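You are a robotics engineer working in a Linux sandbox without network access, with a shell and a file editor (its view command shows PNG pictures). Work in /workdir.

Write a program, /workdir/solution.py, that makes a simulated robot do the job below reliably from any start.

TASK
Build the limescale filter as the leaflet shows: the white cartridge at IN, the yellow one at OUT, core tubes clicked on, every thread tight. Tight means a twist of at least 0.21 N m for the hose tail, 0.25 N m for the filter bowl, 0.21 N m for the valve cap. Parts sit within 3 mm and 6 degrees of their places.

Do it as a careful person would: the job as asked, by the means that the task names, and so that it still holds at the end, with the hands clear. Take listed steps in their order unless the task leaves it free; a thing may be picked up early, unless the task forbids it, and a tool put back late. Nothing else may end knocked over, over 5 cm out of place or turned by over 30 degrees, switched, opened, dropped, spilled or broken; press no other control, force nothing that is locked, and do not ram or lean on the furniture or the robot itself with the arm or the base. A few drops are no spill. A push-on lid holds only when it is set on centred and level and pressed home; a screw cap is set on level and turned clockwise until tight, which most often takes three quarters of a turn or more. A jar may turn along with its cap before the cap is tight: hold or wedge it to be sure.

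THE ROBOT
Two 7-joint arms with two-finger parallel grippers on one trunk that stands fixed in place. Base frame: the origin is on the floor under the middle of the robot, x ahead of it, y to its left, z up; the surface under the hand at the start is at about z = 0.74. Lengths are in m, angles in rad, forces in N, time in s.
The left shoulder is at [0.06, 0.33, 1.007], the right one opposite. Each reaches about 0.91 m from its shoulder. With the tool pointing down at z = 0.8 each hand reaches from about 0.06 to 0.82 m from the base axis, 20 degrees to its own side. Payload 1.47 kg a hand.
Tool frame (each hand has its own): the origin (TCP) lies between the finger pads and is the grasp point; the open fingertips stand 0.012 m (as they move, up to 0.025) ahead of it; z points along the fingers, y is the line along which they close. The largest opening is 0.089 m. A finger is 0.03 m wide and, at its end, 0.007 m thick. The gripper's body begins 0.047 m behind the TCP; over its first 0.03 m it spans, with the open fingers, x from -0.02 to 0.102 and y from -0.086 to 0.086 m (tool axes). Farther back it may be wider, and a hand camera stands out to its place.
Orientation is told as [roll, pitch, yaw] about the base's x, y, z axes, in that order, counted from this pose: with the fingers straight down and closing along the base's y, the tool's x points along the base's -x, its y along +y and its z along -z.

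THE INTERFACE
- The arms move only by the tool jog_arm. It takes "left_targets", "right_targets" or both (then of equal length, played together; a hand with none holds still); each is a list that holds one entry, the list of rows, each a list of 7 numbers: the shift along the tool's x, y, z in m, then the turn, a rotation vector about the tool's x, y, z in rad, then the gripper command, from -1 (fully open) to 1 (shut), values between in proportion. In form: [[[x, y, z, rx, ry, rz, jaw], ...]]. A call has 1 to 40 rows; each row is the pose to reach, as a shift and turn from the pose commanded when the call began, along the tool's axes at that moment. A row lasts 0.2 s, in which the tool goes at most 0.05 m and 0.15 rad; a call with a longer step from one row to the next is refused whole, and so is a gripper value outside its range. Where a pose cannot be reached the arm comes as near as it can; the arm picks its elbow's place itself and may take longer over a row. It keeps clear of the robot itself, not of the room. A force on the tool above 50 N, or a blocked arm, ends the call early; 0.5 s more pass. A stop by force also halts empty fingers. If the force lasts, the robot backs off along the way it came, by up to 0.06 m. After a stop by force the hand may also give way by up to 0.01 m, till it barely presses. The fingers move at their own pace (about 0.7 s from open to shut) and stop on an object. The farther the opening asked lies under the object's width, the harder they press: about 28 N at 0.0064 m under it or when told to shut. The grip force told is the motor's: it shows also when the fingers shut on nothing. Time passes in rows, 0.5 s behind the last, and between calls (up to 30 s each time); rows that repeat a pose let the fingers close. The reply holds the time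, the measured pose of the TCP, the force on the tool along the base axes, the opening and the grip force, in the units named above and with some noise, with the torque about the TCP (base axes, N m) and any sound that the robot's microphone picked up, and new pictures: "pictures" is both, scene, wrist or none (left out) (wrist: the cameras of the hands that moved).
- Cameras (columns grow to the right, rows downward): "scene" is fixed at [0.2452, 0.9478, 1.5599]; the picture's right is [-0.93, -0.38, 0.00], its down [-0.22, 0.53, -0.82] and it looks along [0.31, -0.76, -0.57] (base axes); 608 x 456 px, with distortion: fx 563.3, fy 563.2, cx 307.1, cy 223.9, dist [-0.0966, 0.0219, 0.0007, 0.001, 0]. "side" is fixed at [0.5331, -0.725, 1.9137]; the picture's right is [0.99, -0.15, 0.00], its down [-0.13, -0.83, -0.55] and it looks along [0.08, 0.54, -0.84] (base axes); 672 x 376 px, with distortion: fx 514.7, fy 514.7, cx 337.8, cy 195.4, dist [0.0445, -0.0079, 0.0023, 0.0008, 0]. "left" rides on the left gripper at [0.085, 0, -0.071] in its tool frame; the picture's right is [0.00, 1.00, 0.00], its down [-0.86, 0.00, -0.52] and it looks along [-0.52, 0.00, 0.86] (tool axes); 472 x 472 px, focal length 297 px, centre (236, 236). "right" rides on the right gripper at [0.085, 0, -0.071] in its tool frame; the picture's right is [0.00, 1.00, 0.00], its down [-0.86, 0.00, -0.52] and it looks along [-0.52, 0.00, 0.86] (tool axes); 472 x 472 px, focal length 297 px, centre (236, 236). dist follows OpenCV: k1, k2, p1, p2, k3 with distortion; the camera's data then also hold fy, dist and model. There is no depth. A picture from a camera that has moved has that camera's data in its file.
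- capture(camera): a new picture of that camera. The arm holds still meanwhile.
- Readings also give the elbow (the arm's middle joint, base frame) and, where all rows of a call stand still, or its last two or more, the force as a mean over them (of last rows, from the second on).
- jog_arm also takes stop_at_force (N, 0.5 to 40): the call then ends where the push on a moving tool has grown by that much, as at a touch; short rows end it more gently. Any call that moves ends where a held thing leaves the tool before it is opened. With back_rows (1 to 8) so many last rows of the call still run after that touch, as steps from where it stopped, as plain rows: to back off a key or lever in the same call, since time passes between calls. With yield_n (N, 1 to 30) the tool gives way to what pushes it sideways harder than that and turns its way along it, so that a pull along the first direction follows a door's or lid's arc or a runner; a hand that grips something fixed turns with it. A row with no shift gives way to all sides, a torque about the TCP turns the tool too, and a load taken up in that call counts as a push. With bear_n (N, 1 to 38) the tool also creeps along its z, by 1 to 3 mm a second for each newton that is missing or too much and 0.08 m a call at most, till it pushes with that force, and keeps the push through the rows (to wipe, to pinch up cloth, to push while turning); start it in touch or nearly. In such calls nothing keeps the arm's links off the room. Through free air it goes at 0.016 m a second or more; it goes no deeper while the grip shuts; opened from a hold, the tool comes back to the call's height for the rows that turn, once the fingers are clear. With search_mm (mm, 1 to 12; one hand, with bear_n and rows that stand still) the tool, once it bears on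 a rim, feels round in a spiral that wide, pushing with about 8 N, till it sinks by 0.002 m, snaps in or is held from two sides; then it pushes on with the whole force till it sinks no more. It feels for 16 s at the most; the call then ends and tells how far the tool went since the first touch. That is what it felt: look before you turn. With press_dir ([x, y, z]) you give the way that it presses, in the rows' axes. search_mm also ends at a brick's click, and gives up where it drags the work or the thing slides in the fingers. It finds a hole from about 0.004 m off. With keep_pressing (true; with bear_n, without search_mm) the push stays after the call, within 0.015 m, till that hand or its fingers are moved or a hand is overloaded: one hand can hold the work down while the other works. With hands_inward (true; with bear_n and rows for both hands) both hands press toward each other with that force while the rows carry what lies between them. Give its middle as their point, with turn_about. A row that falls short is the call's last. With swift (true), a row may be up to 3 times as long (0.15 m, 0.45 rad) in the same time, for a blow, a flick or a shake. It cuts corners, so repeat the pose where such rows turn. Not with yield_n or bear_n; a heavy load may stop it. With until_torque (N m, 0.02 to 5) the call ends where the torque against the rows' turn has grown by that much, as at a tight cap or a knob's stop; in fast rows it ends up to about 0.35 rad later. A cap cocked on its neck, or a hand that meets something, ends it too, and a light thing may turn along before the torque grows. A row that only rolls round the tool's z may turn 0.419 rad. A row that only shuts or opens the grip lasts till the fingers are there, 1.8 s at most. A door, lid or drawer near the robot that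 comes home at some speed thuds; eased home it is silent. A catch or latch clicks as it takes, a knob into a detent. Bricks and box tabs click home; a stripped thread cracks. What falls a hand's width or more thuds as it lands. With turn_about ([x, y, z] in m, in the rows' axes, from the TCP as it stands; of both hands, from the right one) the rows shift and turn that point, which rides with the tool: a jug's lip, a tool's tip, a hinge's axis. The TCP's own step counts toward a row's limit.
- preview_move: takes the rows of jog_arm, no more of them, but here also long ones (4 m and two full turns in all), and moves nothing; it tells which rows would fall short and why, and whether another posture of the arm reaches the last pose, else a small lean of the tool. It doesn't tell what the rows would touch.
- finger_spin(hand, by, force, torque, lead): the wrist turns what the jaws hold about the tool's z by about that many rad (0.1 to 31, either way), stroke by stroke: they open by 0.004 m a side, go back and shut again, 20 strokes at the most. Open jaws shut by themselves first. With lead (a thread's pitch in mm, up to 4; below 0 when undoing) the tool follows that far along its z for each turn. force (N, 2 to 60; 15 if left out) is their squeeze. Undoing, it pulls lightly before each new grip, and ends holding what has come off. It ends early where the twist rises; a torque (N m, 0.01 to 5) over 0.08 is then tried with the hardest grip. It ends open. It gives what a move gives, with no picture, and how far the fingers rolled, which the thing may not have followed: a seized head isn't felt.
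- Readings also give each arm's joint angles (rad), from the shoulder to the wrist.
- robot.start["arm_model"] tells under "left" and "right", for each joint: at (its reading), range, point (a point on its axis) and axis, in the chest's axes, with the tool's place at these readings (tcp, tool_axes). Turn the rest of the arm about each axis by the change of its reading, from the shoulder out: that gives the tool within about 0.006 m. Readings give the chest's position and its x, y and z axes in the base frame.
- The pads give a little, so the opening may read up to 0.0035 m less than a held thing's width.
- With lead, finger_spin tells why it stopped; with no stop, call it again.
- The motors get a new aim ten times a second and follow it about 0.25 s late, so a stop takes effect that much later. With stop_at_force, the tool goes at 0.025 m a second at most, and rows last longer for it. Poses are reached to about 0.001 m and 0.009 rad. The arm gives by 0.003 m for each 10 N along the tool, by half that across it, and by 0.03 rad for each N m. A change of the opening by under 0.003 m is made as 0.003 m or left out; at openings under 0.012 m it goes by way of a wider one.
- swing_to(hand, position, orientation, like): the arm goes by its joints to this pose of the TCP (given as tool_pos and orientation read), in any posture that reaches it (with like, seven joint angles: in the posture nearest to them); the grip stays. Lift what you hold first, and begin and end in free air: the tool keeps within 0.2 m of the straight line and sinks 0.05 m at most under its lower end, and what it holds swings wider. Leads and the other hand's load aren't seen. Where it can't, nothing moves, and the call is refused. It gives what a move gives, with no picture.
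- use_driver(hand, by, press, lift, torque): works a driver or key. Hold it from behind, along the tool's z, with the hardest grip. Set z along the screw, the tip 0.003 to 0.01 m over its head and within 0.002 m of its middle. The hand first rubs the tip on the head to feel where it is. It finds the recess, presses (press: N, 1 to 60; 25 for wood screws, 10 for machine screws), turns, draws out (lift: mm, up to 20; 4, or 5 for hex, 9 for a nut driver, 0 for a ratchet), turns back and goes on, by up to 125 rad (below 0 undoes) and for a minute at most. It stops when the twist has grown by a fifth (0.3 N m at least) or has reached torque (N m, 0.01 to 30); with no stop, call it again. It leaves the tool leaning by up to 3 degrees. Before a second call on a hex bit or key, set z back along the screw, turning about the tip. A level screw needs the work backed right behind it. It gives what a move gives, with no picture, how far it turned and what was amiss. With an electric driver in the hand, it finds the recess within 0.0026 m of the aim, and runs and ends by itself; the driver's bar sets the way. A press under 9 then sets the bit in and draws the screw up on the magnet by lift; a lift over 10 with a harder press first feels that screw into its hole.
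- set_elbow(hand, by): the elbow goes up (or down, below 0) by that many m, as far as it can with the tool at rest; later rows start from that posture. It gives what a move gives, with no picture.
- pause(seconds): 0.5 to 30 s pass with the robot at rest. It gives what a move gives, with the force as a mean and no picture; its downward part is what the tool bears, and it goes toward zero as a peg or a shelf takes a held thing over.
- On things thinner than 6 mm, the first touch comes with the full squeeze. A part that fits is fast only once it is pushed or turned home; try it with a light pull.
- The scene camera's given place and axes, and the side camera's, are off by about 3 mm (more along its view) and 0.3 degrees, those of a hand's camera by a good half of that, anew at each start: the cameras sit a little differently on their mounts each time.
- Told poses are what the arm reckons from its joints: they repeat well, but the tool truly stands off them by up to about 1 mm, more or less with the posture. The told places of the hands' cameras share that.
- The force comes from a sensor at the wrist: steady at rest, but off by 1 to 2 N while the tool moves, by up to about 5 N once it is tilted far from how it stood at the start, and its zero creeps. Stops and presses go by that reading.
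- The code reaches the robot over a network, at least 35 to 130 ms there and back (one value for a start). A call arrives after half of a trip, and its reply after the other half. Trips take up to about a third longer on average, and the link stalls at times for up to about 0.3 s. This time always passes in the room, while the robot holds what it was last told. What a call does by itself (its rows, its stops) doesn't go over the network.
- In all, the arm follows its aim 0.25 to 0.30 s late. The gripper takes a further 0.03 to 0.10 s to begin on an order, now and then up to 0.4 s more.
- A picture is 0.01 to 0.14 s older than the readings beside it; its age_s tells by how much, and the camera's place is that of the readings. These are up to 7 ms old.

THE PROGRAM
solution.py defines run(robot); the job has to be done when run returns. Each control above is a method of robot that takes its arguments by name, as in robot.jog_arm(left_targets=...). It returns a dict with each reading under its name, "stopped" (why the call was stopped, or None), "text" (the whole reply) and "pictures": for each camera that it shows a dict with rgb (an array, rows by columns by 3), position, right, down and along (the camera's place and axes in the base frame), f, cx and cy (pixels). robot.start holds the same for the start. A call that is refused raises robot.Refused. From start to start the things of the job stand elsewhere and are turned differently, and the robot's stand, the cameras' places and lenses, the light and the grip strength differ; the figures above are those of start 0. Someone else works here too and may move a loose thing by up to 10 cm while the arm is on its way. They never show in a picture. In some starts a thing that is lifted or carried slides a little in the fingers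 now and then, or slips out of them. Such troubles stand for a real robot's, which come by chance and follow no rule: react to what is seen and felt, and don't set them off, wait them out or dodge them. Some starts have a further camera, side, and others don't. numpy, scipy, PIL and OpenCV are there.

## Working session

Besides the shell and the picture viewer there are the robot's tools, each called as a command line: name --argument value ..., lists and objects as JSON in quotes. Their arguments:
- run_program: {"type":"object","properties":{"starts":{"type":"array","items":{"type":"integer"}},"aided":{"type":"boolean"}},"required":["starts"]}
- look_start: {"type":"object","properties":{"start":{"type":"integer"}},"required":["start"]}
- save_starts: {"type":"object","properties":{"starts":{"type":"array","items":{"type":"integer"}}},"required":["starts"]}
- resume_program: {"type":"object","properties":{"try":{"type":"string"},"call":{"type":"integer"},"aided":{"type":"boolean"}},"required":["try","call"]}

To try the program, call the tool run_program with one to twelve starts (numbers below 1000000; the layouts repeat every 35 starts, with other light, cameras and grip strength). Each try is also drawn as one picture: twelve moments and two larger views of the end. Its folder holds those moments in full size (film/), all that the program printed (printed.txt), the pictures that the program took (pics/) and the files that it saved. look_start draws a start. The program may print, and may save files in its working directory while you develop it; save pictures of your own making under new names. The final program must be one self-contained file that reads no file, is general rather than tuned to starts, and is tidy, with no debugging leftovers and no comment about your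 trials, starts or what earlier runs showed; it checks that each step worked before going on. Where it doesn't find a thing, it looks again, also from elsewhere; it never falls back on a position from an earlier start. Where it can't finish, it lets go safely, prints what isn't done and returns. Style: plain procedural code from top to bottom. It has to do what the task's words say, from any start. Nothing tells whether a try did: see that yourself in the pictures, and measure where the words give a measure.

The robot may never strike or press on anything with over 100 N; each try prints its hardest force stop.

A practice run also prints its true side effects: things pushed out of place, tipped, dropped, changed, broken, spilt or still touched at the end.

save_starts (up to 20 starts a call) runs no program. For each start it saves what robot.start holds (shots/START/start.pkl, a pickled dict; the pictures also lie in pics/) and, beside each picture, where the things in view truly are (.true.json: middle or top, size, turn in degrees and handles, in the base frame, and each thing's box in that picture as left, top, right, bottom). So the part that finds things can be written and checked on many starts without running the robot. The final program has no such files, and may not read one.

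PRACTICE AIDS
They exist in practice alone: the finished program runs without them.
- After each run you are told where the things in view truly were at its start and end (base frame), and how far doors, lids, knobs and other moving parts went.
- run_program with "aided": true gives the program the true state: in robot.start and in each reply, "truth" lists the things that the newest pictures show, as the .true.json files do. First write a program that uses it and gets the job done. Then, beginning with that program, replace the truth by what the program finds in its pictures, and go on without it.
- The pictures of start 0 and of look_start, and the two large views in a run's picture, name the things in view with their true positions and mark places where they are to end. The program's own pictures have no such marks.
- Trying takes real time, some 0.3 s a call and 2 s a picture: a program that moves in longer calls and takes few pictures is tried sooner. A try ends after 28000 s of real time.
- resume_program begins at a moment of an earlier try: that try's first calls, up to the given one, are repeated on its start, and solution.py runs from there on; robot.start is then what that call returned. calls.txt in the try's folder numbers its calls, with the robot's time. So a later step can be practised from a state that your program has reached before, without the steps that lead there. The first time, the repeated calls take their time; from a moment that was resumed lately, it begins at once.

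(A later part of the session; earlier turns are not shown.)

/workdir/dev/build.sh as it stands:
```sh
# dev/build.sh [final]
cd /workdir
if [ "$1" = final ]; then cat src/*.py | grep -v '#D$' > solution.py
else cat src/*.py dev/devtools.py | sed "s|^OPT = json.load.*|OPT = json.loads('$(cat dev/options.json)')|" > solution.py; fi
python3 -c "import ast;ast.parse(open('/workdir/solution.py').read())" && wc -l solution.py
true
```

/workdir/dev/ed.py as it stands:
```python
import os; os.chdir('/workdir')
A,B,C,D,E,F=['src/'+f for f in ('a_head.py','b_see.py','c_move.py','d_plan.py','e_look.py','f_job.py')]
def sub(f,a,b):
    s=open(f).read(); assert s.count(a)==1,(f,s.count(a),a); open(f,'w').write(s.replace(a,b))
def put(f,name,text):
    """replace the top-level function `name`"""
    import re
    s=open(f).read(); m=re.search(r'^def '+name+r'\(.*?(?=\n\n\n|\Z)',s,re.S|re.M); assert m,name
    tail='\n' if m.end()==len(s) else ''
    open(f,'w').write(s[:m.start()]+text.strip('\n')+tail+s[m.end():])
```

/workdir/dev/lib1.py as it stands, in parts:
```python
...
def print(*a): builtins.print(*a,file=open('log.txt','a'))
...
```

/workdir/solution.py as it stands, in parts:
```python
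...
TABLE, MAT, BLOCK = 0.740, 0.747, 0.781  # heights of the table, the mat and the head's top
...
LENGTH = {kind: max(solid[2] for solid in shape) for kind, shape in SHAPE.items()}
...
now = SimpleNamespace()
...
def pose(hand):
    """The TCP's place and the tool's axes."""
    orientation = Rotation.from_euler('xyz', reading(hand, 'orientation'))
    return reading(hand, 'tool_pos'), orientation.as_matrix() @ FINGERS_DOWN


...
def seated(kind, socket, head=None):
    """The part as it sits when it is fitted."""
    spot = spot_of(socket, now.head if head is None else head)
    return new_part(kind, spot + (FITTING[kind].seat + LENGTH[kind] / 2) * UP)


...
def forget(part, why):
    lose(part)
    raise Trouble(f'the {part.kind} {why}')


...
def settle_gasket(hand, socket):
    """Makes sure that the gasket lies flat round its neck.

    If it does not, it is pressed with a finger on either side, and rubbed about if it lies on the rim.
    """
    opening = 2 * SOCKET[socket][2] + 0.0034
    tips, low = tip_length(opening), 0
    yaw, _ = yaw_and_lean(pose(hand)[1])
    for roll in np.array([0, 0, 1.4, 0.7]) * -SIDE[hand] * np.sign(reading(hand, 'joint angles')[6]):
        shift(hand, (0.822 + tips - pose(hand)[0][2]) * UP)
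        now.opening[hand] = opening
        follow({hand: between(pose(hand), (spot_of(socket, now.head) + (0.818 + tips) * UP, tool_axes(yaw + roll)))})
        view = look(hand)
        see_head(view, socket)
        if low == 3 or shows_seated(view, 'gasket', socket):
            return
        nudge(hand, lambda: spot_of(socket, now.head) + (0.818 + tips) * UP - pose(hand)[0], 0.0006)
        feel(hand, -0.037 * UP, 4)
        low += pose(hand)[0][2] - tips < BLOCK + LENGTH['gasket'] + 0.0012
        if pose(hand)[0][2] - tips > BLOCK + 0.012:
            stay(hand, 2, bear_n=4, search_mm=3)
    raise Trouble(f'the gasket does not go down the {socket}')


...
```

View /workdir/pics/m503.png

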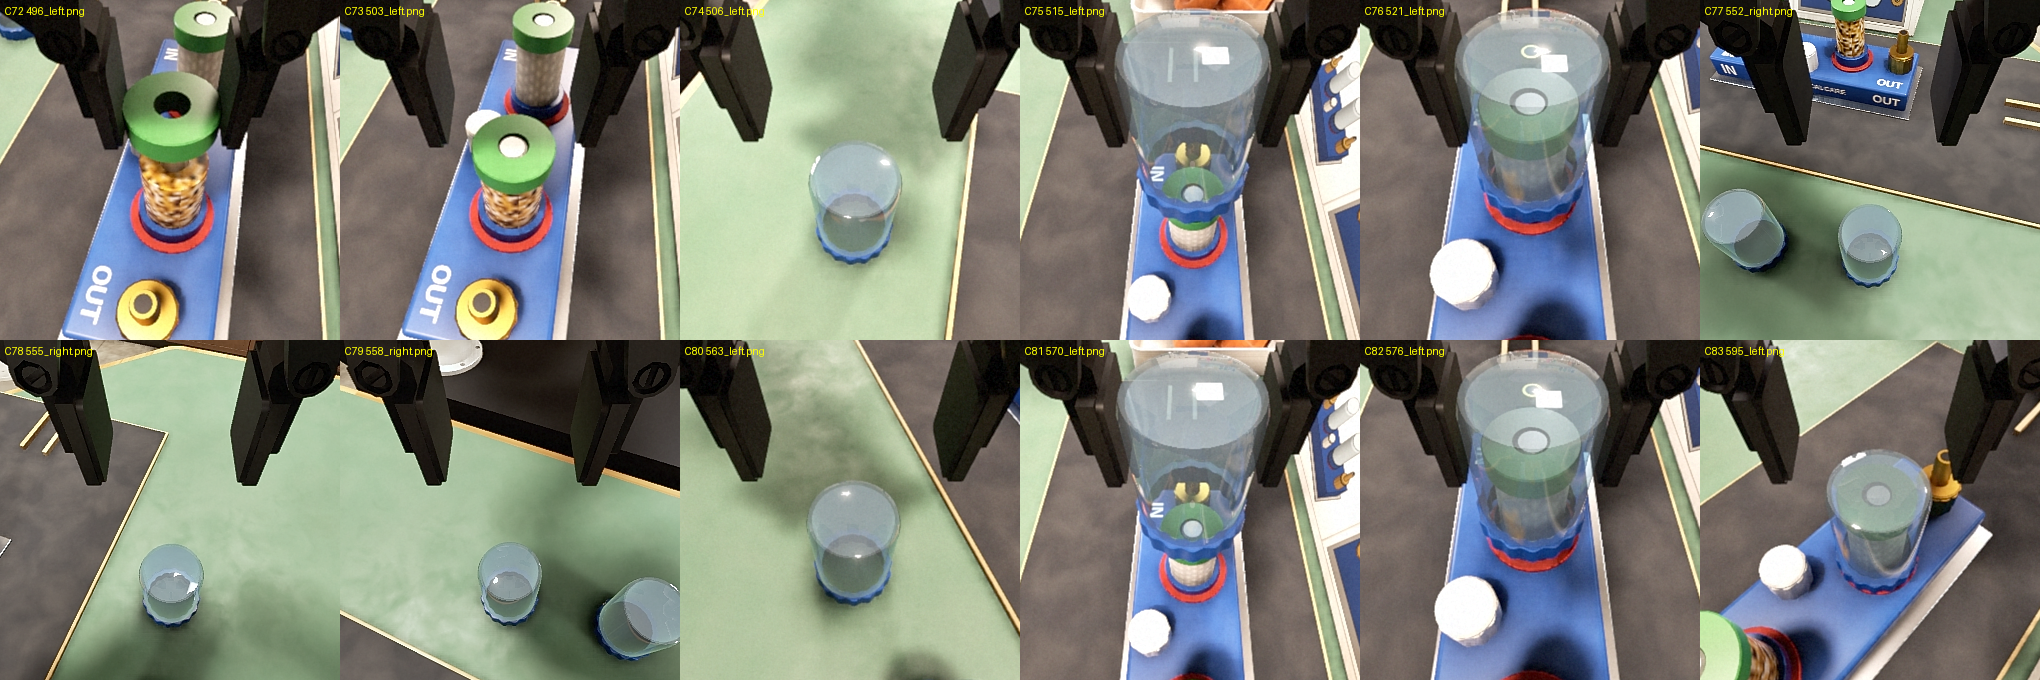

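View /workdir/pics/m.png

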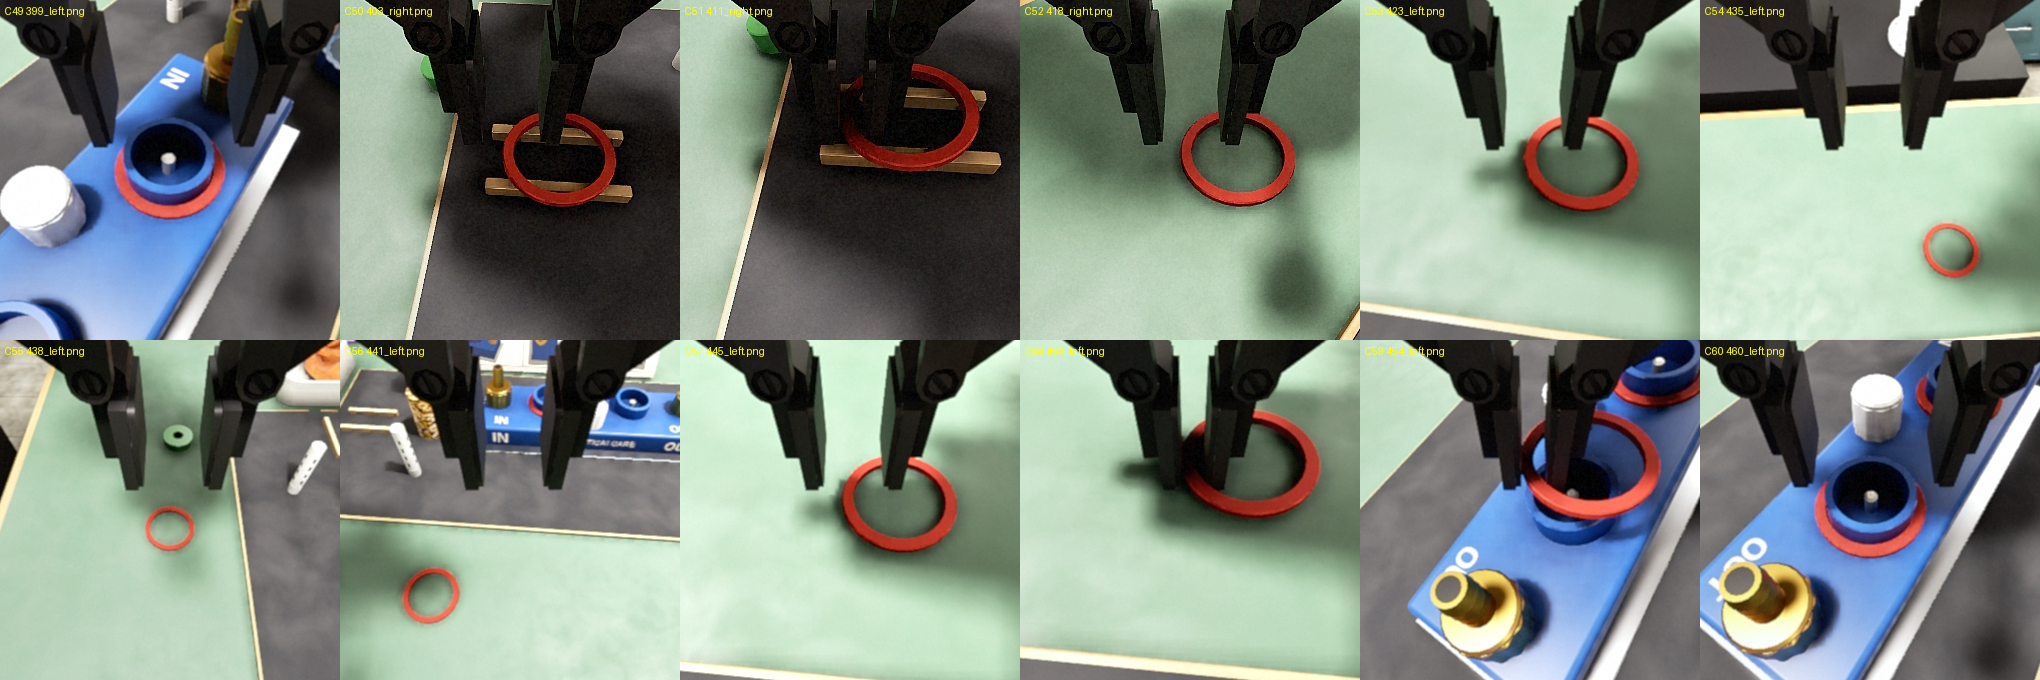

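```bash
cd /workdir/dev && cat > e65.py <<'E'
from ed import *
sub(F,"""        low += pose(hand)[0][2] - tips < BLOCK + LENGTH['gasket'] + 0.0012
        if pose(hand)[0][2] - tips > BLOCK + 0.012:
""","""        height = pose(hand)[0][2] - tips - BLOCK
        if height < LENGTH['gasket'] / 3:
            now.fitted.remove(('gasket', socket))
            forget(seated('gasket', socket), f'is not at the {socket}')
        low += height < LENGTH['gasket'] + 0.0012
        if height > 0.012:
""")
E
python3 e65.py && cd .. && grep -h "gasket tips" runs/*/log.txt | sed 's/.*tips //' | awk '{print $1}' | sort -n | head -40 | tr '\n' ' '; sh dev/build.sh final; diff /tmp/solution_037.py solution.py; awk 'length>120' solution.py; grep -n "#" solution.py | grep -v "# ----" | cut -c1-160
```

```text
783.6 783.7 784.7 784.8 784.9 784.9 785.0 785.2 785.2 785.2 785.2 785.2 785.3 785.4 785.4 785.4 785.4 785.4 785.5 785.5 785.5 785.5 786.2 786.3 786.7 786.8 787.0 787.4 787.7 787.7 789.3 789.9 790.8 793.2 794.1 794.9 795.6 795.6 795.6 796.1 2133 solution.py
1948,1949c1948,1953
<         low += pose(hand)[0][2] - tips < BLOCK + LENGTH['gasket'] + 0.0012
<         if pose(hand)[0][2] - tips > BLOCK + 0.012:
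---
>         height = pose(hand)[0][2] - tips - BLOCK
>         if height < LENGTH['gasket'] / 3:
>             now.fitted.remove(('gasket', socket))
>             forget(seated('gasket', socket), f'is not at the {socket}')
>         low += height < LENGTH['gasket'] + 0.0012
>         if height > 0.012:
20:TABLE, MAT, BLOCK = 0.740, 0.747, 0.781  # heights of the table, the mat and the head's top
21:STICKS = 0.008  # the gaskets lie ready on sticks of this height
23:# Each part as stacked cylinders: radius, bottom, top, colour. The first one is the easiest to see.
36:# The radius of the opening at the foot and at the top.
43:# The head's sockets, with x from IN to OUT: x, y, outer radius, inner radius, height of the rim.
53:MOST_PULL = 0.044  # the head is never slid further than this from its place
55:# How each part is fitted.
56:#   grip: the radius at which the pads hold it, and from where to where along it
57:#   tips: how high the fingertips are above its foot in the straight grip
58:#   gates: the heights at which its foot has to be lined up on the way down
59:#   stop, seat: the height of its foot where it first comes to rest, and in the end
60:#   rights_itself: the lean from which it safely drops onto its foot
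75:# Threads: the pitch in mm, and the twist that the task calls tight.
78:# The leaflet's steps.
91:CAMERA = np.array([0.085, 0, -0.071])  # in the tool frame
92:LOOKING_OUT, LOOKING_BACK = 0.3, 2.6  # how far the last joint is wound when the camera looks that way
96:# The top view in which things are searched for and the way is planned: corner, cell size, cells.
99:# What the program knows: the robot's last reply, its cameras, and where things are.
241:    image = image * (1 + (now.balance[hand] - 1) * ramp(green, 1.0, 0.6)[..., None]) + 0.02  # highlights stay white
250:    # Brightness counts against that of the mat nearby; the table is about twice as bright.
496:        view.eye = view.eye + changes[3] * UP  # the hand's told height is a little off, too
633:    share = from_above(views, colour, height, votes_against=colour == 'warm')  # wood and print have that colour, too
663:    shade = 0.3 if part.kind == 'cap' else 0.2  # a closed end may be this much darker than its rim
1034:    if np.linalg.norm((goal[0] - start[0])[:2]) > 0.04:  # parts may have been moved, and a load may slide
1262:            drawback += 2 * closing[0] ** 2 * (part.kind == 'gasket')  # along its sticks, the fingers rest on both
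1300:        if not standing:  # across the arm's line and at a new spot it is likeliest to be stood up next time
1469:    if missing_kinds():  # the next search rules no place out
1605:    if part is now.last_put:  # it is not to be laid down over and over
1633:        now.blocked.append((point, axes))  # after a trouble, the next try is made from another side
1788:        feel(hand, offset + 0.0025 * unit(offset), 12)  # the arm gives a little
1862:            now.head = now.head - off_by(hand, socket, stop) * [0.7, 0.7, 0] * bool(search)  # a search drags the head
```

run_program --starts '[512,513,514,515,516,517,518,519,520,521,522,523]' --aided false

```text
start 512: the program ran to its end; ended at 1318 s after 584 calls; force stops 0; side effects: none; picture: runs/038_start512/film.png
truly, at the start (base frame, m): filter head middle [0.701, 0.132, 0.772], turned -90.0 degrees; mesh strainer middle [0.518, 0.15, 0.748], turned 87.0 degrees; bowl gasket middle [0.69, 0.432, 0.757], turned -90.0 degrees; string cartridge middle [0.68, -0.078, 0.779], turned -90.0 degrees; centring ring middle [0.595, 0.404, 0.753], turned -64.0 degrees; mesh strainer middle [0.583, 0.043, 0.758], turned -67.0 degrees; bowl gasket middle [0.69, -0.168, 0.757], turned -90.0 degrees; crystal cartridge middle [0.664, 0.368, 0.779], turned 106.0 degrees; centring ring middle [0.557, -0.235, 0.751], turned 140.0 degrees; bypass valve middle [0.539, 0.049, 0.759], turned -149.0 degrees; hose tail middle [0.563, 0.261, 0.763], turned -97.0 degrees; core tube middle [0.605, 0.347, 0.784], turned -90.0 degrees; filter bowl middle [0.765, 0.367, 0.786], turned -90.0 degrees; hose tail middle [0.787, -0.195, 0.763], turned 163.0 degrees; core tube middle [0.605, -0.083, 0.784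], turned -90.0 degrees; filter bowl middle [0.782, -0.077, 0.774], turned -129.0 degrees
truly, at the end (base frame, m): filter head middle [0.684, 0.137, 0.772], turned -92.0 degrees; mesh strainer middle [0.693, 0.255, 0.792], turned -71.0 degrees; bowl gasket middle [0.689, 0.189, 0.783], turned -145.0 degrees; string cartridge middle [0.69, 0.189, 0.813], turned -133.0 degrees; centring ring middle [0.69, 0.189, 0.851], turned -81.0 degrees; bowl gasket middle [0.686, 0.085, 0.783], turned 60.0 degrees; crystal cartridge middle [0.685, 0.085, 0.813], turned 77.0 degrees; centring ring middle [0.686, 0.085, 0.851], turned 17.0 degrees; bypass valve middle [0.658, 0.138, 0.793], turned -144.0 degrees; hose tail middle [0.693, 0.255, 0.806], turned 43.0 degrees; core tube middle [0.69, 0.189, 0.819], turned -109.0 degrees; filter bowl middle [0.69, 0.189, 0.824], turned -59.0 degrees; hose tail middle [0.683, 0.019, 0.806], turned -50.0 degrees; core tube middle [0.686, 0.085, 0.819], turned -74.0 degrees; filter bowl middle [0.686, 0.085, 0.824], turned -45.0 degrees; valve cap middle [0.658, 0.138, 0.795], turned 23.0 degrees
The filter is built.

start 513: the program ran to its end; ended at 1578 s after 781 calls; force stops 0; side effects: none; picture: runs/038_start513/film.png
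truly, at the start (base frame, m): filter head middle [0.701, 0.132, 0.772], turned -90.0 degrees; mesh strainer middle [0.544, 0.132, 0.758], turned -134.0 degrees; bowl gasket middle [0.69, 0.432, 0.757], turned -90.0 degrees; string cartridge middle [0.755, -0.174, 0.779], turned 113.0 degrees; centring ring middle [0.529, 0.432, 0.751], turned 96.0 degrees; mesh strainer middle [0.461, 0.047, 0.751], turned -34.0 degrees; bowl gasket middle [0.69, -0.168, 0.757], turned -90.0 degrees; crystal cartridge middle [0.68, 0.342, 0.779], turned -90.0 degrees; centring ring middle [0.429, -0.154, 0.746], turned 3.0 degrees; bypass valve middle [0.557, 0.172, 0.759], turned 138.0 degrees; hose tail middle [0.463, 0.171, 0.755], turned -121.0 degrees; core tube middle [0.605, 0.347, 0.784], turned -90.0 degrees; filter bowl middle [0.749, 0.35, 0.774], turned -10.0 degrees; hose tail middle [0.65, -0.096, 0.763], turned 87.0 degrees; core tube middle [0.605, -0.083, 0.784], turned -90.0 degrees; filter bowl middle [0.827, -0.087, 0.772], turned 11.0 degrees
truly, at the end (base frame, m): filter head middle [0.687, 0.137, 0.772], turned -93.0 degrees; mesh strainer middle [0.696, 0.255, 0.792], turned -124.0 degrees; bowl gasket middle [0.694, 0.188, 0.783], turned -150.0 degrees; string cartridge middle [0.693, 0.188, 0.813], turned 94.0 degrees; centring ring middle [0.693, 0.188, 0.851], turned 34.0 degrees; mesh strainer middle [0.685, 0.019, 0.792], turned -19.0 degrees; bowl gasket middle [0.689, 0.085, 0.783], turned 179.0 degrees; crystal cartridge middle [0.689, 0.085, 0.813], turned 161.0 degrees; centring ring middle [0.689, 0.085, 0.851], turned 53.0 degrees; bypass valve middle [0.661, 0.138, 0.793], turned 129.0 degrees; hose tail middle [0.696, 0.254, 0.806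], turned 67.0 degrees; core tube middle [0.693, 0.188, 0.819], turned -97.0 degrees; filter bowl middle [0.693, 0.188, 0.824], turned 70.0 degrees; hose tail middle [0.686, 0.019, 0.806], turned 129.0 degrees; core tube middle [0.689, 0.085, 0.819], turned -70.0 degrees; filter bowl middle [0.689, 0.085, 0.824], turned 124.0 degrees
Trouble: the part slipped out of the fingers.
Trouble: the part slipped out of the fingers.
Trouble: the part slipped out of the fingers.
Trouble: the part slipped out of the fingers.
The filter is built.

start 514: the program ran to its end; ended at 1452 s after 666 calls; force stops 0; side effects: none; picture: runs/038_start514/film.png
truly, at the start (base frame, m): filter head middle [0.736, 0.079, 0.772], turned 90.0 degrees; mesh strainer middle [0.561, 0.147, 0.758], turned -117.0 degrees; bowl gasket middle [0.69, 0.382, 0.757], turned -90.0 degrees; string cartridge middle [0.657, -0.13, 0.779], turned -131.0 degrees; centring ring middle [0.473, 0.372, 0.746], turned -137.0 degrees; mesh strainer middle [0.547, -0.021, 0.758], turned -138.0 degrees; bowl gasket middle [0.69, -0.218, 0.757], turned -90.0 degrees; crystal cartridge middle [0.662, 0.284, 0.779], turned 44.0 degrees; centring ring middle [0.592, -0.256, 0.753], turned 147.0 degrees; bypass valve middle [0.466, 0.161, 0.752], turned -12.0 degrees; hose tail middle [0.562, 0.211, 0.763], turned -177.0 degrees; core tube middle [0.605, 0.297, 0.784], turned -90.0 degrees; filter bowl middle [0.765, 0.317, 0.786], turned -90.0 degrees; hose tail middle [0.59, -0.058, 0.771], turned -90.0 degrees; core tube middle [0.605, -0.133, 0.784], turned -90.0 degrees; filter bowl middle [0.791, -0.164, 0.774], turned -142.0 degrees
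truly, at the end (base frame, m): filter head middle [0.697, 0.095, 0.772], turned 89.0 degrees; mesh strainer middle [0.695, 0.213, 0.792], turned -113.0 degrees; bowl gasket middle [0.694, 0.146, 0.783], turned -112.0 degrees; string cartridge middle [0.692, 0.043, 0.813], turned 153.0 degrees; centring ring middle [0.694, 0.146, 0.851], turned -136.0 degrees; mesh strainer middle [0.691, -0.023, 0.792], turned -135.0 degrees; bowl gasket middle [0.692, 0.043, 0.783], turned 117.0 degrees; crystal cartridge middle [0.694, 0.147, 0.813], turned 54.0 degrees; centring ring middle [0.693, 0.043, 0.851], turned 44.0 degrees; bypass valve middle [0.724, 0.094, 0.793], turned -47.0 degrees; hose tail middle [0.695, 0.213, 0.806], turned -52.0 degrees; core tube middle [0.694, 0.147, 0.818], turned -86.0 degrees; filter bowl middle [0.694, 0.147, 0.824], turned -111.0 degrees; hose tail middle [0.691, -0.023, 0.806], turned -112.0 degrees; core tube middle [0.692, 0.043, 0.818], turned -110.0 degrees; filter bowl middle [0.692, 0.043, 0.824], turned -12.0 degrees
Trouble: the cap is not where it was.
Trouble: the part slipped out of the fingers.
Trouble: the part slipped out of the fingers.
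The filter is built.

start 515: the program ran to its end; ended at 1542 s after 722 calls; force stops 0; side effects: none; picture: runs/038_start515/film.png
truly, at the start (base frame, m): filter head middle [0.727, 0.183, 0.772], turned -78.0 degrees; mesh strainer middle [0.497, 0.173, 0.751], turned -84.0 degrees; bowl gasket middle [0.69, 0.482, 0.757], turned -90.0 degrees; string cartridge middle [0.68, -0.028, 0.779], turned -90.0 degrees; centring ring middle [0.606, 0.507, 0.753], turned -31.0 degrees; mesh strainer middle [0.546, 0.14, 0.758], turned 117.0 degrees; bowl gasket middle [0.69, -0.118, 0.757], turned -90.0 degrees; crystal cartridge middle [0.653, 0.395, 0.779], turned 104.0 degrees; centring ring middle [0.471, -0.127, 0.746], turned 2.0 degrees; bypass valve middle [0.5, 0.206, 0.752], turned -146.0 degrees; hose tail middle [0.589, 0.154, 0.763], turned -87.0 degrees; core tube middle [0.605, 0.397, 0.784], turned -90.0 degrees; filter bowl middle [0.774, 0.405, 0.774], turned -105.0 degrees; hose tail middle [0.528, -0.038, 0.756], turned -30.0 degrees; core tube middle [0.605, -0.033, 0.784], turned -90.0 degrees; filter bowl middle [0.771, -0.093, 0.774], turned -135.0 degrees
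truly, at the end (base frame, m): filter head middle [0.688, 0.202, 0.772], turned -82.0 degrees; mesh strainer middle [0.675, 0.32, 0.792], turned -90.0 degrees; bowl gasket middle [0.685, 0.254, 0.783], turned -69.0 degrees; string cartridge middle [0.684, 0.253, 0.813], turned -82.0 degrees; centring ring middle [0.684, 0.254, 0.851], turned -63.0 degrees; mesh strainer middle [0.708, 0.086, 0.792], turned 113.0 degrees; bowl gasket middle [0.7, 0.151, 0.783], turned -90.0 degrees; crystal cartridge middle [0.699, 0.152, 0.813], turned 5.0 degrees; centring ring middle [0.699, 0.151, 0.851], turned 46.0 degrees; bypass valve middle [0.662, 0.199, 0.793], turned -155.0 degrees; hose tail middle [0.675, 0.319, 0.806], turned 42.0 degrees; core tube middle [0.684, 0.254, 0.818], turned -106.0 degrees; filter bowl middle [0.684, 0.254, 0.824], turned -93.0 degrees; hose tail middle [0.708, 0.086, 0.806], turned 115.0 degrees; core tube middle [0.699, 0.151, 0.818], turned -73.0 degrees; filter bowl middle [0.699, 0.151, 0.824], turned -23.0 degrees
Trouble: the part slipped out of the fingers.
Trouble: the part slipped out of the fingers.
Trouble: the part slipped out of the fingers.
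Trouble: the part slipped out of the fingers.
Trouble: the part slipped out of the fingers.
The filter is built.

start 516: the program ran to its end; ended at 1239 s after 541 calls; force stops 0; side effects: none; picture: runs/038_start516/film.png
truly, at the start (base frame, m): filter head middle [0.651, 0.082, 0.772], turned -90.0 degrees; mesh strainer middle [0.397, 0.126, 0.751], turned -105.0 degrees; bowl gasket middle [0.64, 0.382, 0.757], turned -90.0 degrees; string cartridge middle [0.613, -0.127, 0.779], turned 125.0 degrees; centring ring middle [0.508, 0.367, 0.753], turned 16.0 degrees; mesh strainer middle [0.384, 0.075, 0.751], turned -9.0 degrees; bowl gasket middle [0.64, -0.218, 0.757], turned -90.0 degrees; crystal cartridge middle [0.63, 0.292, 0.779], turned -90.0 degrees; centring ring middle [0.523, -0.269, 0.753], turned 94.0 degrees; bypass valve middle [0.476, 0.139, 0.752], turned -61.0 degrees; hose tail middle [0.54, 0.222, 0.771], turned -90.0 degrees; core tube middle [0.555, 0.297, 0.784], turned -90.0 degrees; filter bowl middle [0.715, 0.317, 0.786], turned -90.0 degrees; hose tail middle [0.443, -0.099, 0.755], turned -87.0 degrees; core tube middle [0.555, -0.133, 0.784], turned -90.0 degrees; filter bowl middle [0.746, -0.213, 0.773], turned -67.0 degrees
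truly, at the end (base frame, m): filter head middle [0.651, 0.083, 0.772], turned -90.0 degrees; mesh strainer middle [0.655, 0.201, 0.792], turned -100.0 degrees; bowl gasket middle [0.656, 0.135, 0.783], turned -168.0 degrees; string cartridge middle [0.656, 0.134, 0.813], turned 13.0 degrees; centring ring middle [0.656, 0.135, 0.851], turned -137.0 degrees; mesh strainer middle [0.655, -0.035, 0.792], turned -5.0 degrees; bowl gasket middle [0.656, 0.031, 0.783], turned -36.0 degrees; crystal cartridge middle [0.656, 0.031, 0.813], turned -112.0 degrees; centring ring middle [0.655, 0.031, 0.851], turned 23.0 degrees; bypass valve middle [0.626, 0.082, 0.793], turned -68.0 degrees; hose tail middle [0.656, 0.201, 0.806], turned -105.0 degrees; core tube middle [0.656, 0.135, 0.819], turned -104.0 degrees; filter bowl middle [0.656, 0.135, 0.824], turned -119.0 degrees; hose tail middle [0.655, -0.035, 0.806], turned 163.0 degrees; core tube middle [0.655, 0.031, 0.819], turned -78.0 degrees; filter bowl middle [0.655, 0.031, 0.824], turned 1.0 degrees
Trouble: the white cartridge is not where it was.
The filter is built.

start 517: the program ran to its end; ended at 1405 s after 569 calls; force stops 0; side effects: scale tail1 on the floor; picture: runs/038_start517/film.png
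truly, at the start (base frame, m): filter head middle [0.701, 0.032, 0.772], turned -90.0 degrees; mesh strainer middle [0.52, 0.008, 0.751], turned -1.0 degrees; bowl gasket middle [0.69, 0.332, 0.757], turned -90.0 degrees; string cartridge middle [0.645, -0.198, 0.779], turned 85.0 degrees; centring ring middle [0.587, 0.301, 0.753], turned 41.0 degrees; mesh strainer middle [0.482, 0.004, 0.751], turned 157.0 degrees; bowl gasket middle [0.69, -0.268, 0.757], turned -90.0 degrees; crystal cartridge middle [0.699, 0.217, 0.779], turned -10.0 degrees; centring ring middle [0.563, -0.28, 0.753], turned 113.0 degrees; bypass valve middle [0.517, 0.079, 0.752], turned -82.0 degrees; hose tail middle [0.575, -0.004, 0.763], turned -80.0 degrees; core tube middle [0.605, 0.247, 0.784], turned -90.0 degrees; filter bowl middle [0.765, 0.267, 0.786], turned -90.0 degrees; hose tail middle [0.543, -0.113, 0.763], turned -158.0 degrees; core tube middle [0.605, -0.183, 0.784], turned -90.0 degrees; filter bowl middle [0.826, -0.243, 0.772], turned -4.0 degrees
truly, at the end (base frame, m): filter head middle [0.675, 0.02, 0.772], turned -90.0 degrees; mesh strainer middle [0.679, 0.138, 0.792], turned 4.0 degrees; bowl gasket middle [0.69, 0.332, 0.757], turned -90.0 degrees; string cartridge middle [0.645, -0.198, 0.779], turned 85.0 degrees; centring ring middle [0.587, 0.301, 0.753], turned 41.0 degrees; mesh strainer middle [0.679, -0.098, 0.792], turned 156.0 degrees; bowl gasket middle [0.69, -0.268, 0.757], turned -90.0 degrees; crystal cartridge middle [0.699, 0.217, 0.779], turned -10.0 degrees; centring ring middle [0.563, -0.28, 0.753], turned 113.0 degrees; bypass valve middle [0.65, 0.02, 0.793], turned -103.0 degrees; hose tail middle [0.679, 0.138, 0.806],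 turned 50.0 degrees; core tube middle [0.605, 0.247, 0.784], turned -90.0 degrees; filter bowl middle [0.765, 0.267, 0.786], turned -90.0 degrees; hose tail middle [0.308, 0.409, 0.024], turned -47.0 degrees; core tube middle [0.605, -0.183, 0.784], turned -90.0 degrees; filter bowl middle [0.441, -0.238, 0.779], turned -66.0 degrees
Trouble: the cap at the valve port does not come tight.
Trouble: the cap was not held as it seemed.
Trouble: the part slipped out of the fingers.
Trouble: no tail was found.
Trouble: the part slipped out of the fingers.
Trouble: no tail was found.
Trouble: no tail was found.
Trouble: no tail was found.
Trouble: no tail was found.
Trouble: no tail was found.
Stopped: the same step went wrong again and again.
Not done: tail at the OUT port, gasket at the IN neck, gasket at the OUT neck, tube at the IN neck, tube at the OUT neck, white cartridge at the IN neck, yellow cartridge at the OUT neck, ring at the IN neck, ring at the OUT neck, bowl at the IN neck, bowl at the OUT neck.

start 518: the program ran to its end; ended at 1332 s after 593 calls; force stops 0; side effects: none; picture: runs/038_start518/film.png
truly, at the start (base frame, m): filter head middle [0.651, 0.082, 0.772], turned -90.0 degrees; mesh strainer middle [0.419, 0.046, 0.751], turned 95.0 degrees; bowl gasket middle [0.64, 0.382, 0.757], turned -90.0 degrees; string cartridge middle [0.646, -0.151, 0.779], turned -67.0 degrees; centring ring middle [0.549, 0.364, 0.753], turned 21.0 degrees; mesh strainer middle [0.511, 0.04, 0.758], turned 159.0 degrees; bowl gasket middle [0.64, -0.218, 0.757], turned -90.0 degrees; crystal cartridge middle [0.648, 0.293, 0.779], turned -75.0 degrees; centring ring middle [0.483, -0.21, 0.753], turned 152.0 degrees; bypass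 valve middle [0.47, 0.224, 0.746], turned -87.0 degrees; hose tail middle [0.413, 0.171, 0.756], turned -111.0 degrees; core tube middle [0.555, 0.297, 0.784], turned -90.0 degrees; filter bowl middle [0.729, 0.314, 0.774], turned -90.0 degrees; hose tail middle [0.497, -0.05, 0.763], turned 157.0 degrees; core tube middle [0.555, -0.133, 0.784], turned -90.0 degrees; filter bowl middle [0.775, -0.173, 0.772], turned 34.0 degrees
truly, at the end (base frame, m): filter head middle [0.653, 0.083, 0.772], turned -90.0 degrees; mesh strainer middle [0.657, 0.2, 0.792], turned 92.0 degrees; bowl gasket middle [0.657, 0.135, 0.783], turned -128.0 degrees; string cartridge middle [0.658, 0.135, 0.813], turned -101.0 degrees; centring ring middle [0.658, 0.134, 0.851], turned 32.0 degrees; mesh strainer middle [0.657, -0.036, 0.792], turned 143.0 degrees; bowl gasket middle [0.657, 0.03, 0.783], turned -32.0 degrees; crystal cartridge middle [0.657, 0.03, 0.813], turned -89.0 degrees; centring ring middle [0.657, 0.03, 0.851], turned 38.0 degrees; bypass valve middle [0.627, 0.083, 0.793], turned -63.0 degrees; hose tail middle [0.657, 0.201, 0.806], turned 50.0 degrees; core tube middle [0.657, 0.135, 0.819], turned -101.0 degrees; filter bowl middle [0.657, 0.135, 0.824], turned 53.0 degrees; hose tail middle [0.657, -0.035, 0.806], turned -49.0 degrees; core tube middle [0.657, 0.031, 0.819], turned -100.0 degrees; filter bowl middle [0.657, 0.031, 0.824], turned 132.0 degrees
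Trouble: the part slipped out of the fingers.
The filter is built.

start 519: the program ran to its end; ended at 1229 s after 525 calls; force stops 0; side effects: none; picture: runs/038_start519/film.png
truly, at the start (base frame, m): filter head middle [0.651, 0.082, 0.772], turned -90.0 degrees; mesh strainer middle [0.428, 0.124, 0.751], turned -31.0 degrees; bowl gasket middle [0.64, 0.382, 0.757], turned -90.0 degrees; string cartridge middle [0.612, -0.126, 0.779], turned 25.0 degrees; centring ring middle [0.537, 0.355, 0.753], turned -117.0 degrees; mesh strainer middle [0.42, 0.069, 0.751], turned 35.0 degrees; bowl gasket middle [0.64, -0.218, 0.757], turned -90.0 degrees; crystal cartridge middle [0.63, 0.292, 0.779], turned -90.0 degrees; centring ring middle [0.567, -0.289, 0.751], turned -168.0 degrees; bypass valve middle [0.497, 0.174, 0.759], turned -78.0 degrees; hose tail middle [0.537, 0.198, 0.763], turned 135.0 degrees; core tube middle [0.555, 0.297, 0.784], turned -90.0 degrees; filter bowl middle [0.691, 0.297, 0.774], turned 89.0 degrees; hose tail middle [0.494, -0.099, 0.763], turned -86.0 degrees; core tube middle [0.555, -0.133, 0.784], turned -90.0 degrees; filter bowl middle [0.728, -0.198, 0.774], turned -133.0 degrees
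truly, at the end (base frame, m): filter head middle [0.652, 0.084, 0.772], turned -90.0 degrees; mesh strainer middle [0.657, 0.201, 0.792], turned -23.0 degrees; bowl gasket middle [0.656, 0.136, 0.783], turned -145.0 degrees; string cartridge middle [0.657, 0.135, 0.813], turned -13.0 degrees; centring ring middle [0.657, 0.136, 0.851], turned -141.0 degrees; mesh strainer middle [0.656, -0.034, 0.792], turned 14.0 degrees; bowl gasket middle [0.656, 0.032, 0.783], turned 9.0 degrees; crystal cartridge middle [0.656, 0.032, 0.813], turned -106.0 degrees; centring ring middle [0.656, 0.032, 0.851], turned -176.0 degrees; bypass valve middle [0.626, 0.084, 0.793], turned -118.0 degrees; hose tail middle [0.655, -0.034, 0.806], turned -27.0 degrees; core tube middle [0.656, 0.136, 0.819], turned -104.0 degrees; filter bowl middle [0.656, 0.136, 0.824], turned 24.0 degrees; hose tail middle [0.657, 0.202, 0.806], turned -112.0 degrees; core tube middle [0.656, 0.032, 0.819], turned -79.0 degrees; filter bowl middle [0.656, 0.032, 0.824], turned 17.0 degrees
The filter is built.

start 520: the program ran to its end; ended at 1330 s after 638 calls; force stops 0; side effects: none; picture: runs/038_start520/film.png
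truly, at the start (base frame, m): filter head middle [0.679, 0.085, 0.772], turned -86.0 degrees; mesh strainer middle [0.547, 0.031, 0.758], turned 32.0 degrees; bowl gasket middle [0.64, 0.382, 0.757], turned -90.0 degrees; string cartridge middle [0.615, -0.141, 0.779], turned 178.0 degrees; centring ring middle [0.56, 0.416, 0.753], turned -177.0 degrees; mesh strainer middle [0.413, 0.115, 0.751], turned 157.0 degrees; bowl gasket middle [0.64, -0.218, 0.757], turned -90.0 degrees; crystal cartridge middle [0.653, 0.294, 0.779], turned 105.0 degrees; centring ring middle [0.514, -0.212, 0.753], turned 36.0 degrees; bypass valve middle [0.472, -0.027, 0.746], turned 91.0 degrees; hose tail middle [0.503, 0.22, 0.763], turned 35.0 degrees; core tube middle [0.555, 0.297, 0.784], turned -90.0 degrees; filter bowl middle [0.715, 0.317, 0.786], turned -90.0 degrees; hose tail middle [0.549, -0.079, 0.763], turned 21.0 degrees; core tube middle [0.555, -0.133, 0.784], turned -90.0 degrees; filter bowl middle [0.777, -0.156, 0.771], turned 82.0 degrees
truly, at the end (base frame, m): filter head middle [0.672, 0.088, 0.772], turned -88.0 degrees; mesh strainer middle [0.681, -0.03, 0.792], turned 8.0 degrees; bowl gasket middle [0.675, 0.14, 0.783], turned -150.0 degrees; string cartridge middle [0.675, 0.14, 0.813], turned -29.0 degrees; centring ring middle [0.674, 0.139, 0.851], turned 173.0 degrees; mesh strainer middle [0.672, 0.206, 0.792], turned -166.0 degrees; bowl gasket middle [0.678, 0.035, 0.783], turned -88.0 degrees; crystal cartridge middle [0.678, 0.036, 0.813], turned 89.0 degrees; centring ring middle [0.678, 0.037, 0.851], turned 72.0 degrees; bypass valve middle [0.646, 0.087, 0.793], turned -154.0 degrees; hose tail middle [0.672, 0.206, 0.806],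 turned 39.0 degrees; core tube middle [0.674, 0.14, 0.819], turned -107.0 degrees; filter bowl middle [0.674, 0.14, 0.824], turned -121.0 degrees; hose tail middle [0.68, -0.03, 0.806], turned -86.0 degrees; core tube middle [0.678, 0.036, 0.819], turned -54.0 degrees; filter bowl middle [0.678, 0.036, 0.824], turned 53.0 degrees
The filter is built.

start 521: the program ran to its end; ended at 1319 s after 591 calls; force stops 0; side effects: none; picture: runs/038_start521/film.png
truly, at the start (base frame, m): filter head middle [0.701, 0.032, 0.772], turned -90.0 degrees; mesh strainer middle [0.582, 0.003, 0.758], turned 38.0 degrees; bowl gasket middle [0.69, 0.332, 0.757], turned -90.0 degrees; string cartridge middle [0.72, -0.172, 0.779], turned 4.0 degrees; centring ring middle [0.614, 0.353, 0.753], turned -112.0 degrees; mesh strainer middle [0.546, -0.058, 0.758], turned 30.0 degrees; bowl gasket middle [0.69, -0.268, 0.757], turned -90.0 degrees; crystal cartridge middle [0.681, 0.226, 0.779], turned -6.0 degrees; centring ring middle [0.532, -0.279, 0.752], turned 72.0 degrees; bypass valve middle [0.548, 0.094, 0.759], turned 100.0 degrees; hose tail middle [0.466, 0.125, 0.755], turned 46.0 degrees; core tube middle [0.605, 0.247, 0.784], turned -90.0 degrees; filter bowl middle [0.76, 0.251, 0.774], turned 171.0 degrees; hose tail middle [0.796, -0.198, 0.763], turned -168.0 degrees; core tube middle [0.605, -0.183, 0.784], turned -90.0 degrees; filter bowl middle [0.774, -0.284, 0.774], turned -173.0 degrees
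truly, at the end (base frame, m): filter head middle [0.67, 0.027, 0.772], turned -91.0 degrees; mesh strainer middle [0.676, 0.144, 0.792], turned 27.0 degrees; bowl gasket middle [0.676, 0.078, 0.783], turned -57.0 degrees; string cartridge middle [0.675, 0.079, 0.813], turned -16.0 degrees; centring ring middle [0.675, 0.079, 0.851], turned -136.0 degrees; mesh strainer middle [0.672, -0.091, 0.792], turned 39.0 degrees; bowl gasket middle [0.674, -0.025, 0.783], turned -38.0 degrees; crystal cartridge middle [0.673, -0.025, 0.813], turned 171.0 degrees; centring ring middle [0.673, -0.025, 0.851], turned 15.0 degrees; bypass valve middle [0.644, 0.027, 0.793], turned 85.0 degrees; hose tail middle [0.677, 0.145, 0.806], turned -59.0 degrees; core tube middle [0.676, 0.079, 0.818], turned -108.0 degrees; filter bowl middle [0.676, 0.079, 0.824], turned -31.0 degrees; hose tail middle [0.672, -0.091, 0.806], turned -9.0 degrees; core tube middle [0.673, -0.025, 0.818], turned -78.0 degrees; filter bowl middle [0.673, -0.025, 0.824], turned -61.0 degrees
Trouble: the bowl is not where it was.
The filter is built.

start 522: the program ran to its end; ended at 1473 s after 683 calls; force stops 0; side effects: none; picture: runs/038_start522/film.png
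truly, at the start (base frame, m): filter head middle [0.663, 0.001, 0.772], turned 92.0 degrees; mesh strainer middle [0.424, 0.062, 0.751], turned 110.0 degrees; bowl gasket middle [0.64, 0.282, 0.757], turned -90.0 degrees; string cartridge middle [0.61, -0.243, 0.779], turned -91.0 degrees; centring ring middle [0.476, 0.28, 0.751], turned -131.0 degrees; mesh strainer middle [0.477, 0.106, 0.751], turned -36.0 degrees; bowl gasket middle [0.64, -0.318, 0.757], turned -90.0 degrees; crystal cartridge middle [0.6, 0.21, 0.779], turned -101.0 degrees; centring ring middle [0.403, -0.397, 0.746], turned -160.0 degrees; bypass valve middle [0.409, -0.116, 0.752], turned 169.0 degrees; hose tail middle [0.546, 0.051, 0.763], turned 53.0 degrees; core tube middle [0.555, 0.197, 0.784], turned -90.0 degrees; filter bowl middle [0.715, 0.217, 0.786], turned -90.0 degrees; hose tail middle [0.526, -0.159, 0.763], turned 21.0 degrees; core tube middle [0.555, -0.233, 0.784], turned -90.0 degrees; filter bowl middle [0.503, -0.231, 0.772], turned -81.0 degrees
truly, at the end (base frame, m): filter head middle [0.656, 0.005, 0.772], turned 92.0 degrees; mesh strainer middle [0.656, -0.113, 0.792], turned 70.0 degrees; bowl gasket middle [0.65, 0.057, 0.783], turned -149.0 degrees; string cartridge middle [0.653, -0.047, 0.813], turned -76.0 degrees; centring ring middle [0.65, 0.056, 0.851], turned 169.0 degrees; mesh strainer middle [0.648, 0.123, 0.792], turned -21.0 degrees; bowl gasket middle [0.653, -0.048, 0.783], turned -36.0 degrees; crystal cartridge middle [0.65, 0.056, 0.813], turned -116.0 degrees; centring ring middle [0.653, -0.047, 0.851], turned -128.0 degrees; bypass valve middle [0.681, 0.006, 0.793], turned -168.0 degrees; hose tail middle [0.656, -0.114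, 0.806], turned 77.0 degrees; core tube middle [0.65, 0.056, 0.819], turned -94.0 degrees; filter bowl middle [0.653, -0.048, 0.824], turned 44.0 degrees; hose tail middle [0.648, 0.122, 0.806], turned 118.0 degrees; core tube middle [0.653, -0.048, 0.819], turned -34.0 degrees; filter bowl middle [0.65, 0.056, 0.824], turned 47.0 degrees
Trouble: the tube was not held as it seemed.
The filter is built.

start 523: the program ran to its end; ended at 1267 s after 574 calls; force stops 0; side effects: none; picture: runs/038_start523/film.png
truly, at the start (base frame, m): filter head middle [0.651, 0.132, 0.772], turned -90.0 degrees; mesh strainer middle [0.541, 0.181, 0.758], turned 30.0 degrees; bowl gasket middle [0.64, 0.432, 0.757], turned -90.0 degrees; string cartridge middle [0.63, -0.078, 0.779], turned -90.0 degrees; centring ring middle [0.495, 0.43, 0.753], turned -114.0 degrees; mesh strainer middle [0.434, 0.051, 0.751], turned 34.0 degrees; bowl gasket middle [0.64, -0.168, 0.757], turned -90.0 degrees; crystal cartridge middle [0.604, 0.32, 0.779], turned 148.0 degrees; centring ring middle [0.438, -0.202, 0.746], turned -178.0 degrees; bypass valve middle [0.472, 0.026, 0.752], turned 153.0 degrees; hose tail middle [0.418, 0.239, 0.756], turned 81.0 degrees; core tube middle [0.555, 0.347, 0.784], turned -90.0 degrees; filter bowl middle [0.715, 0.367, 0.786], turned -90.0 degrees; hose tail middle [0.719, -0.225, 0.763], turned 114.0 degrees; core tube middle [0.555, -0.083, 0.784], turned -90.0 degrees; filter bowl middle [0.737, -0.079, 0.774], turned 38.0 degrees
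truly, at the end (base frame, m): filter head middle [0.652, 0.132, 0.772], turned -91.0 degrees; mesh strainer middle [0.659, 0.25, 0.792], turned 24.0 degrees; bowl gasket middle [0.657, 0.182, 0.783], turned -68.0 degrees; string cartridge middle [0.657, 0.184, 0.813], turned -67.0 degrees; centring ring middle [0.657, 0.183, 0.851], turned -136.0 degrees; mesh strainer middle [0.654, 0.013, 0.792], turned 52.0 degrees; bowl gasket middle [0.655, 0.08, 0.783], turned 34.0 degrees; crystal cartridge middle [0.655, 0.079, 0.813], turned 129.0 degrees; centring ring middle [0.655, 0.079, 0.851], turned -142.0 degrees; bypass valve middle [0.626, 0.133, 0.793], turned 162.0 degrees; hose tail middle [0.658, 0.249, 0.806], turned 64.0 degrees; core tube middle [0.657, 0.183, 0.819], turned -103.0 degrees; filter bowl middle [0.657, 0.183, 0.824], turned -119.0 degrees; hose tail middle [0.654, 0.014, 0.806], turned 61.0 degrees; core tube middle [0.655, 0.08, 0.819], turned -71.0 degrees; filter bowl middle [0.655, 0.08, 0.824], turned 147.0 degrees
Trouble: the tail is not where it was.
The filter is built.
```

```bash
cd /workdir && cp solution.py /tmp/solution_038.py && cp -r src /tmp/src_e65 && python3 - <<'E'
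L=[l.split() for l in open('/workdir/runs/038_start517/calls.txt')]
ab={'jog_arm':'j','preview_move':'p','pause':'P','set_elbow':'e','swing_to':'SW','finger_spin':'SPIN'}
k=0;o=[]
for l in L[:400]:
    if l[3]=='capture': k+=1; o.append(f'C{k}@{l[0]}/{float(l[1]):.0f}s')
    else: o.append(ab.get(l[3],l[3]))
print(' '.join(o).replace('j j','jj').replace('j j','jj'))
import glob,numpy as np
from PIL import Image, ImageDraw
ims=[]
for d in sorted(glob.glob('/workdir/runs/038_*')):
    f=sorted((f for f in glob.glob(d+'/pics/*.png')),key=lambda f:int(f.split('/')[-1].split('_')[0]))[-1]
    im=Image.open(f).convert('RGB').rotate(180); ImageDraw.Draw(im).text((5,5),d[-3:],fill=(255,255,0)); ims.append(np.array(im))
M=np.vstack([np.hstack(ims[i:i+4]) for i in range(0,12,4)]); Image.fromarray(M).save('/workdir/pics/end038.png')
E
```

```text
e j C1@3/3s C2@4/3s j C3@6/5s C4@7/6s e j C5@10/10s C6@11/10s j C7@13/12s C8@14/13s j p j C9@18/19s p j C10@21/22s p j C11@24/26s j p j C12@28/34s p j C13@31/39s p j C14@34/43s j p j C15@38/80s p j C16@41/84s p j C17@44/87s p j C18@47/89s p j C19@50/93s p j C20@53/97s p j C21@56/100s p j C22@59/103s p j C23@62/107s jj C24@65/117s C25@66/117s j C26@68/120s C27@69/120s e j C28@72/124s C29@73/124s j C30@75/126s C31@76/126s j C32@78/137s C33@79/137s e j C34@82/140s C35@83/140s e j C36@86/145s C37@87/145s j C38@89/148s C39@90/148s j p j C40@94/163s jjjj p jjjj C41@104/182s jj p j C42@109/195s jjjjjj C43@116/206s p j C44@119/208s jjjjjj C45@126/217s j p j C46@130/226s jjjj p j C47@137/235s jjjjjjjjjj C48@148/247s j p j C49@152/256s jjjj p j C50@159/265s jjjjjjj C51@167/273s j p j C52@171/282s jjjj p j C53@178/292s jjjjjjj C54@186/300s j p j C55@190/309s jjjj p j C56@197/319s jjjjjjjjjjjjj SPIN SPIN j SPIN SPIN jjjj p jjjjjjjj SW SW j p j C57@234/613s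 p j C58@237/617s p j C59@240/620s jj C60@243/630s C61@244/630s j C62@246/633s C63@247/633s j C64@249/636s C65@250/636s j C66@252/639s C67@253/639s j C68@255/664s C69@256/664s j C70@258/667s C71@259/667s j C72@261/670s C73@262/670s j C74@264/674s C75@265/674s j p j C76@269/698s jjjjjj p j C77@278/709s jjjjjjjjjjjj SPIN j P jjjjjjjjjjjjjjjjjjjj C78@314/815s p j C79@317/822s jjjjj p jjjj C80@328/842s p j C81@331/847s jjjj p j C82@338/858s jjjjjjj SPIN SPIN j P jjjjjjjj C83@358/962s p jj C84@362/970s p j C85@365/973s jjjj p jjj p j C86@376/997s p j C87@379/1000s p j C88@382/1004s jj C89@385/1016s C90@386/1016s e j C91@389/1019s C92@390/1019s j C93@392/1022s C94@393/1022s j C95@395/1024s C96@396/1024s j C97@398/1034s C98@399/1034s j
```

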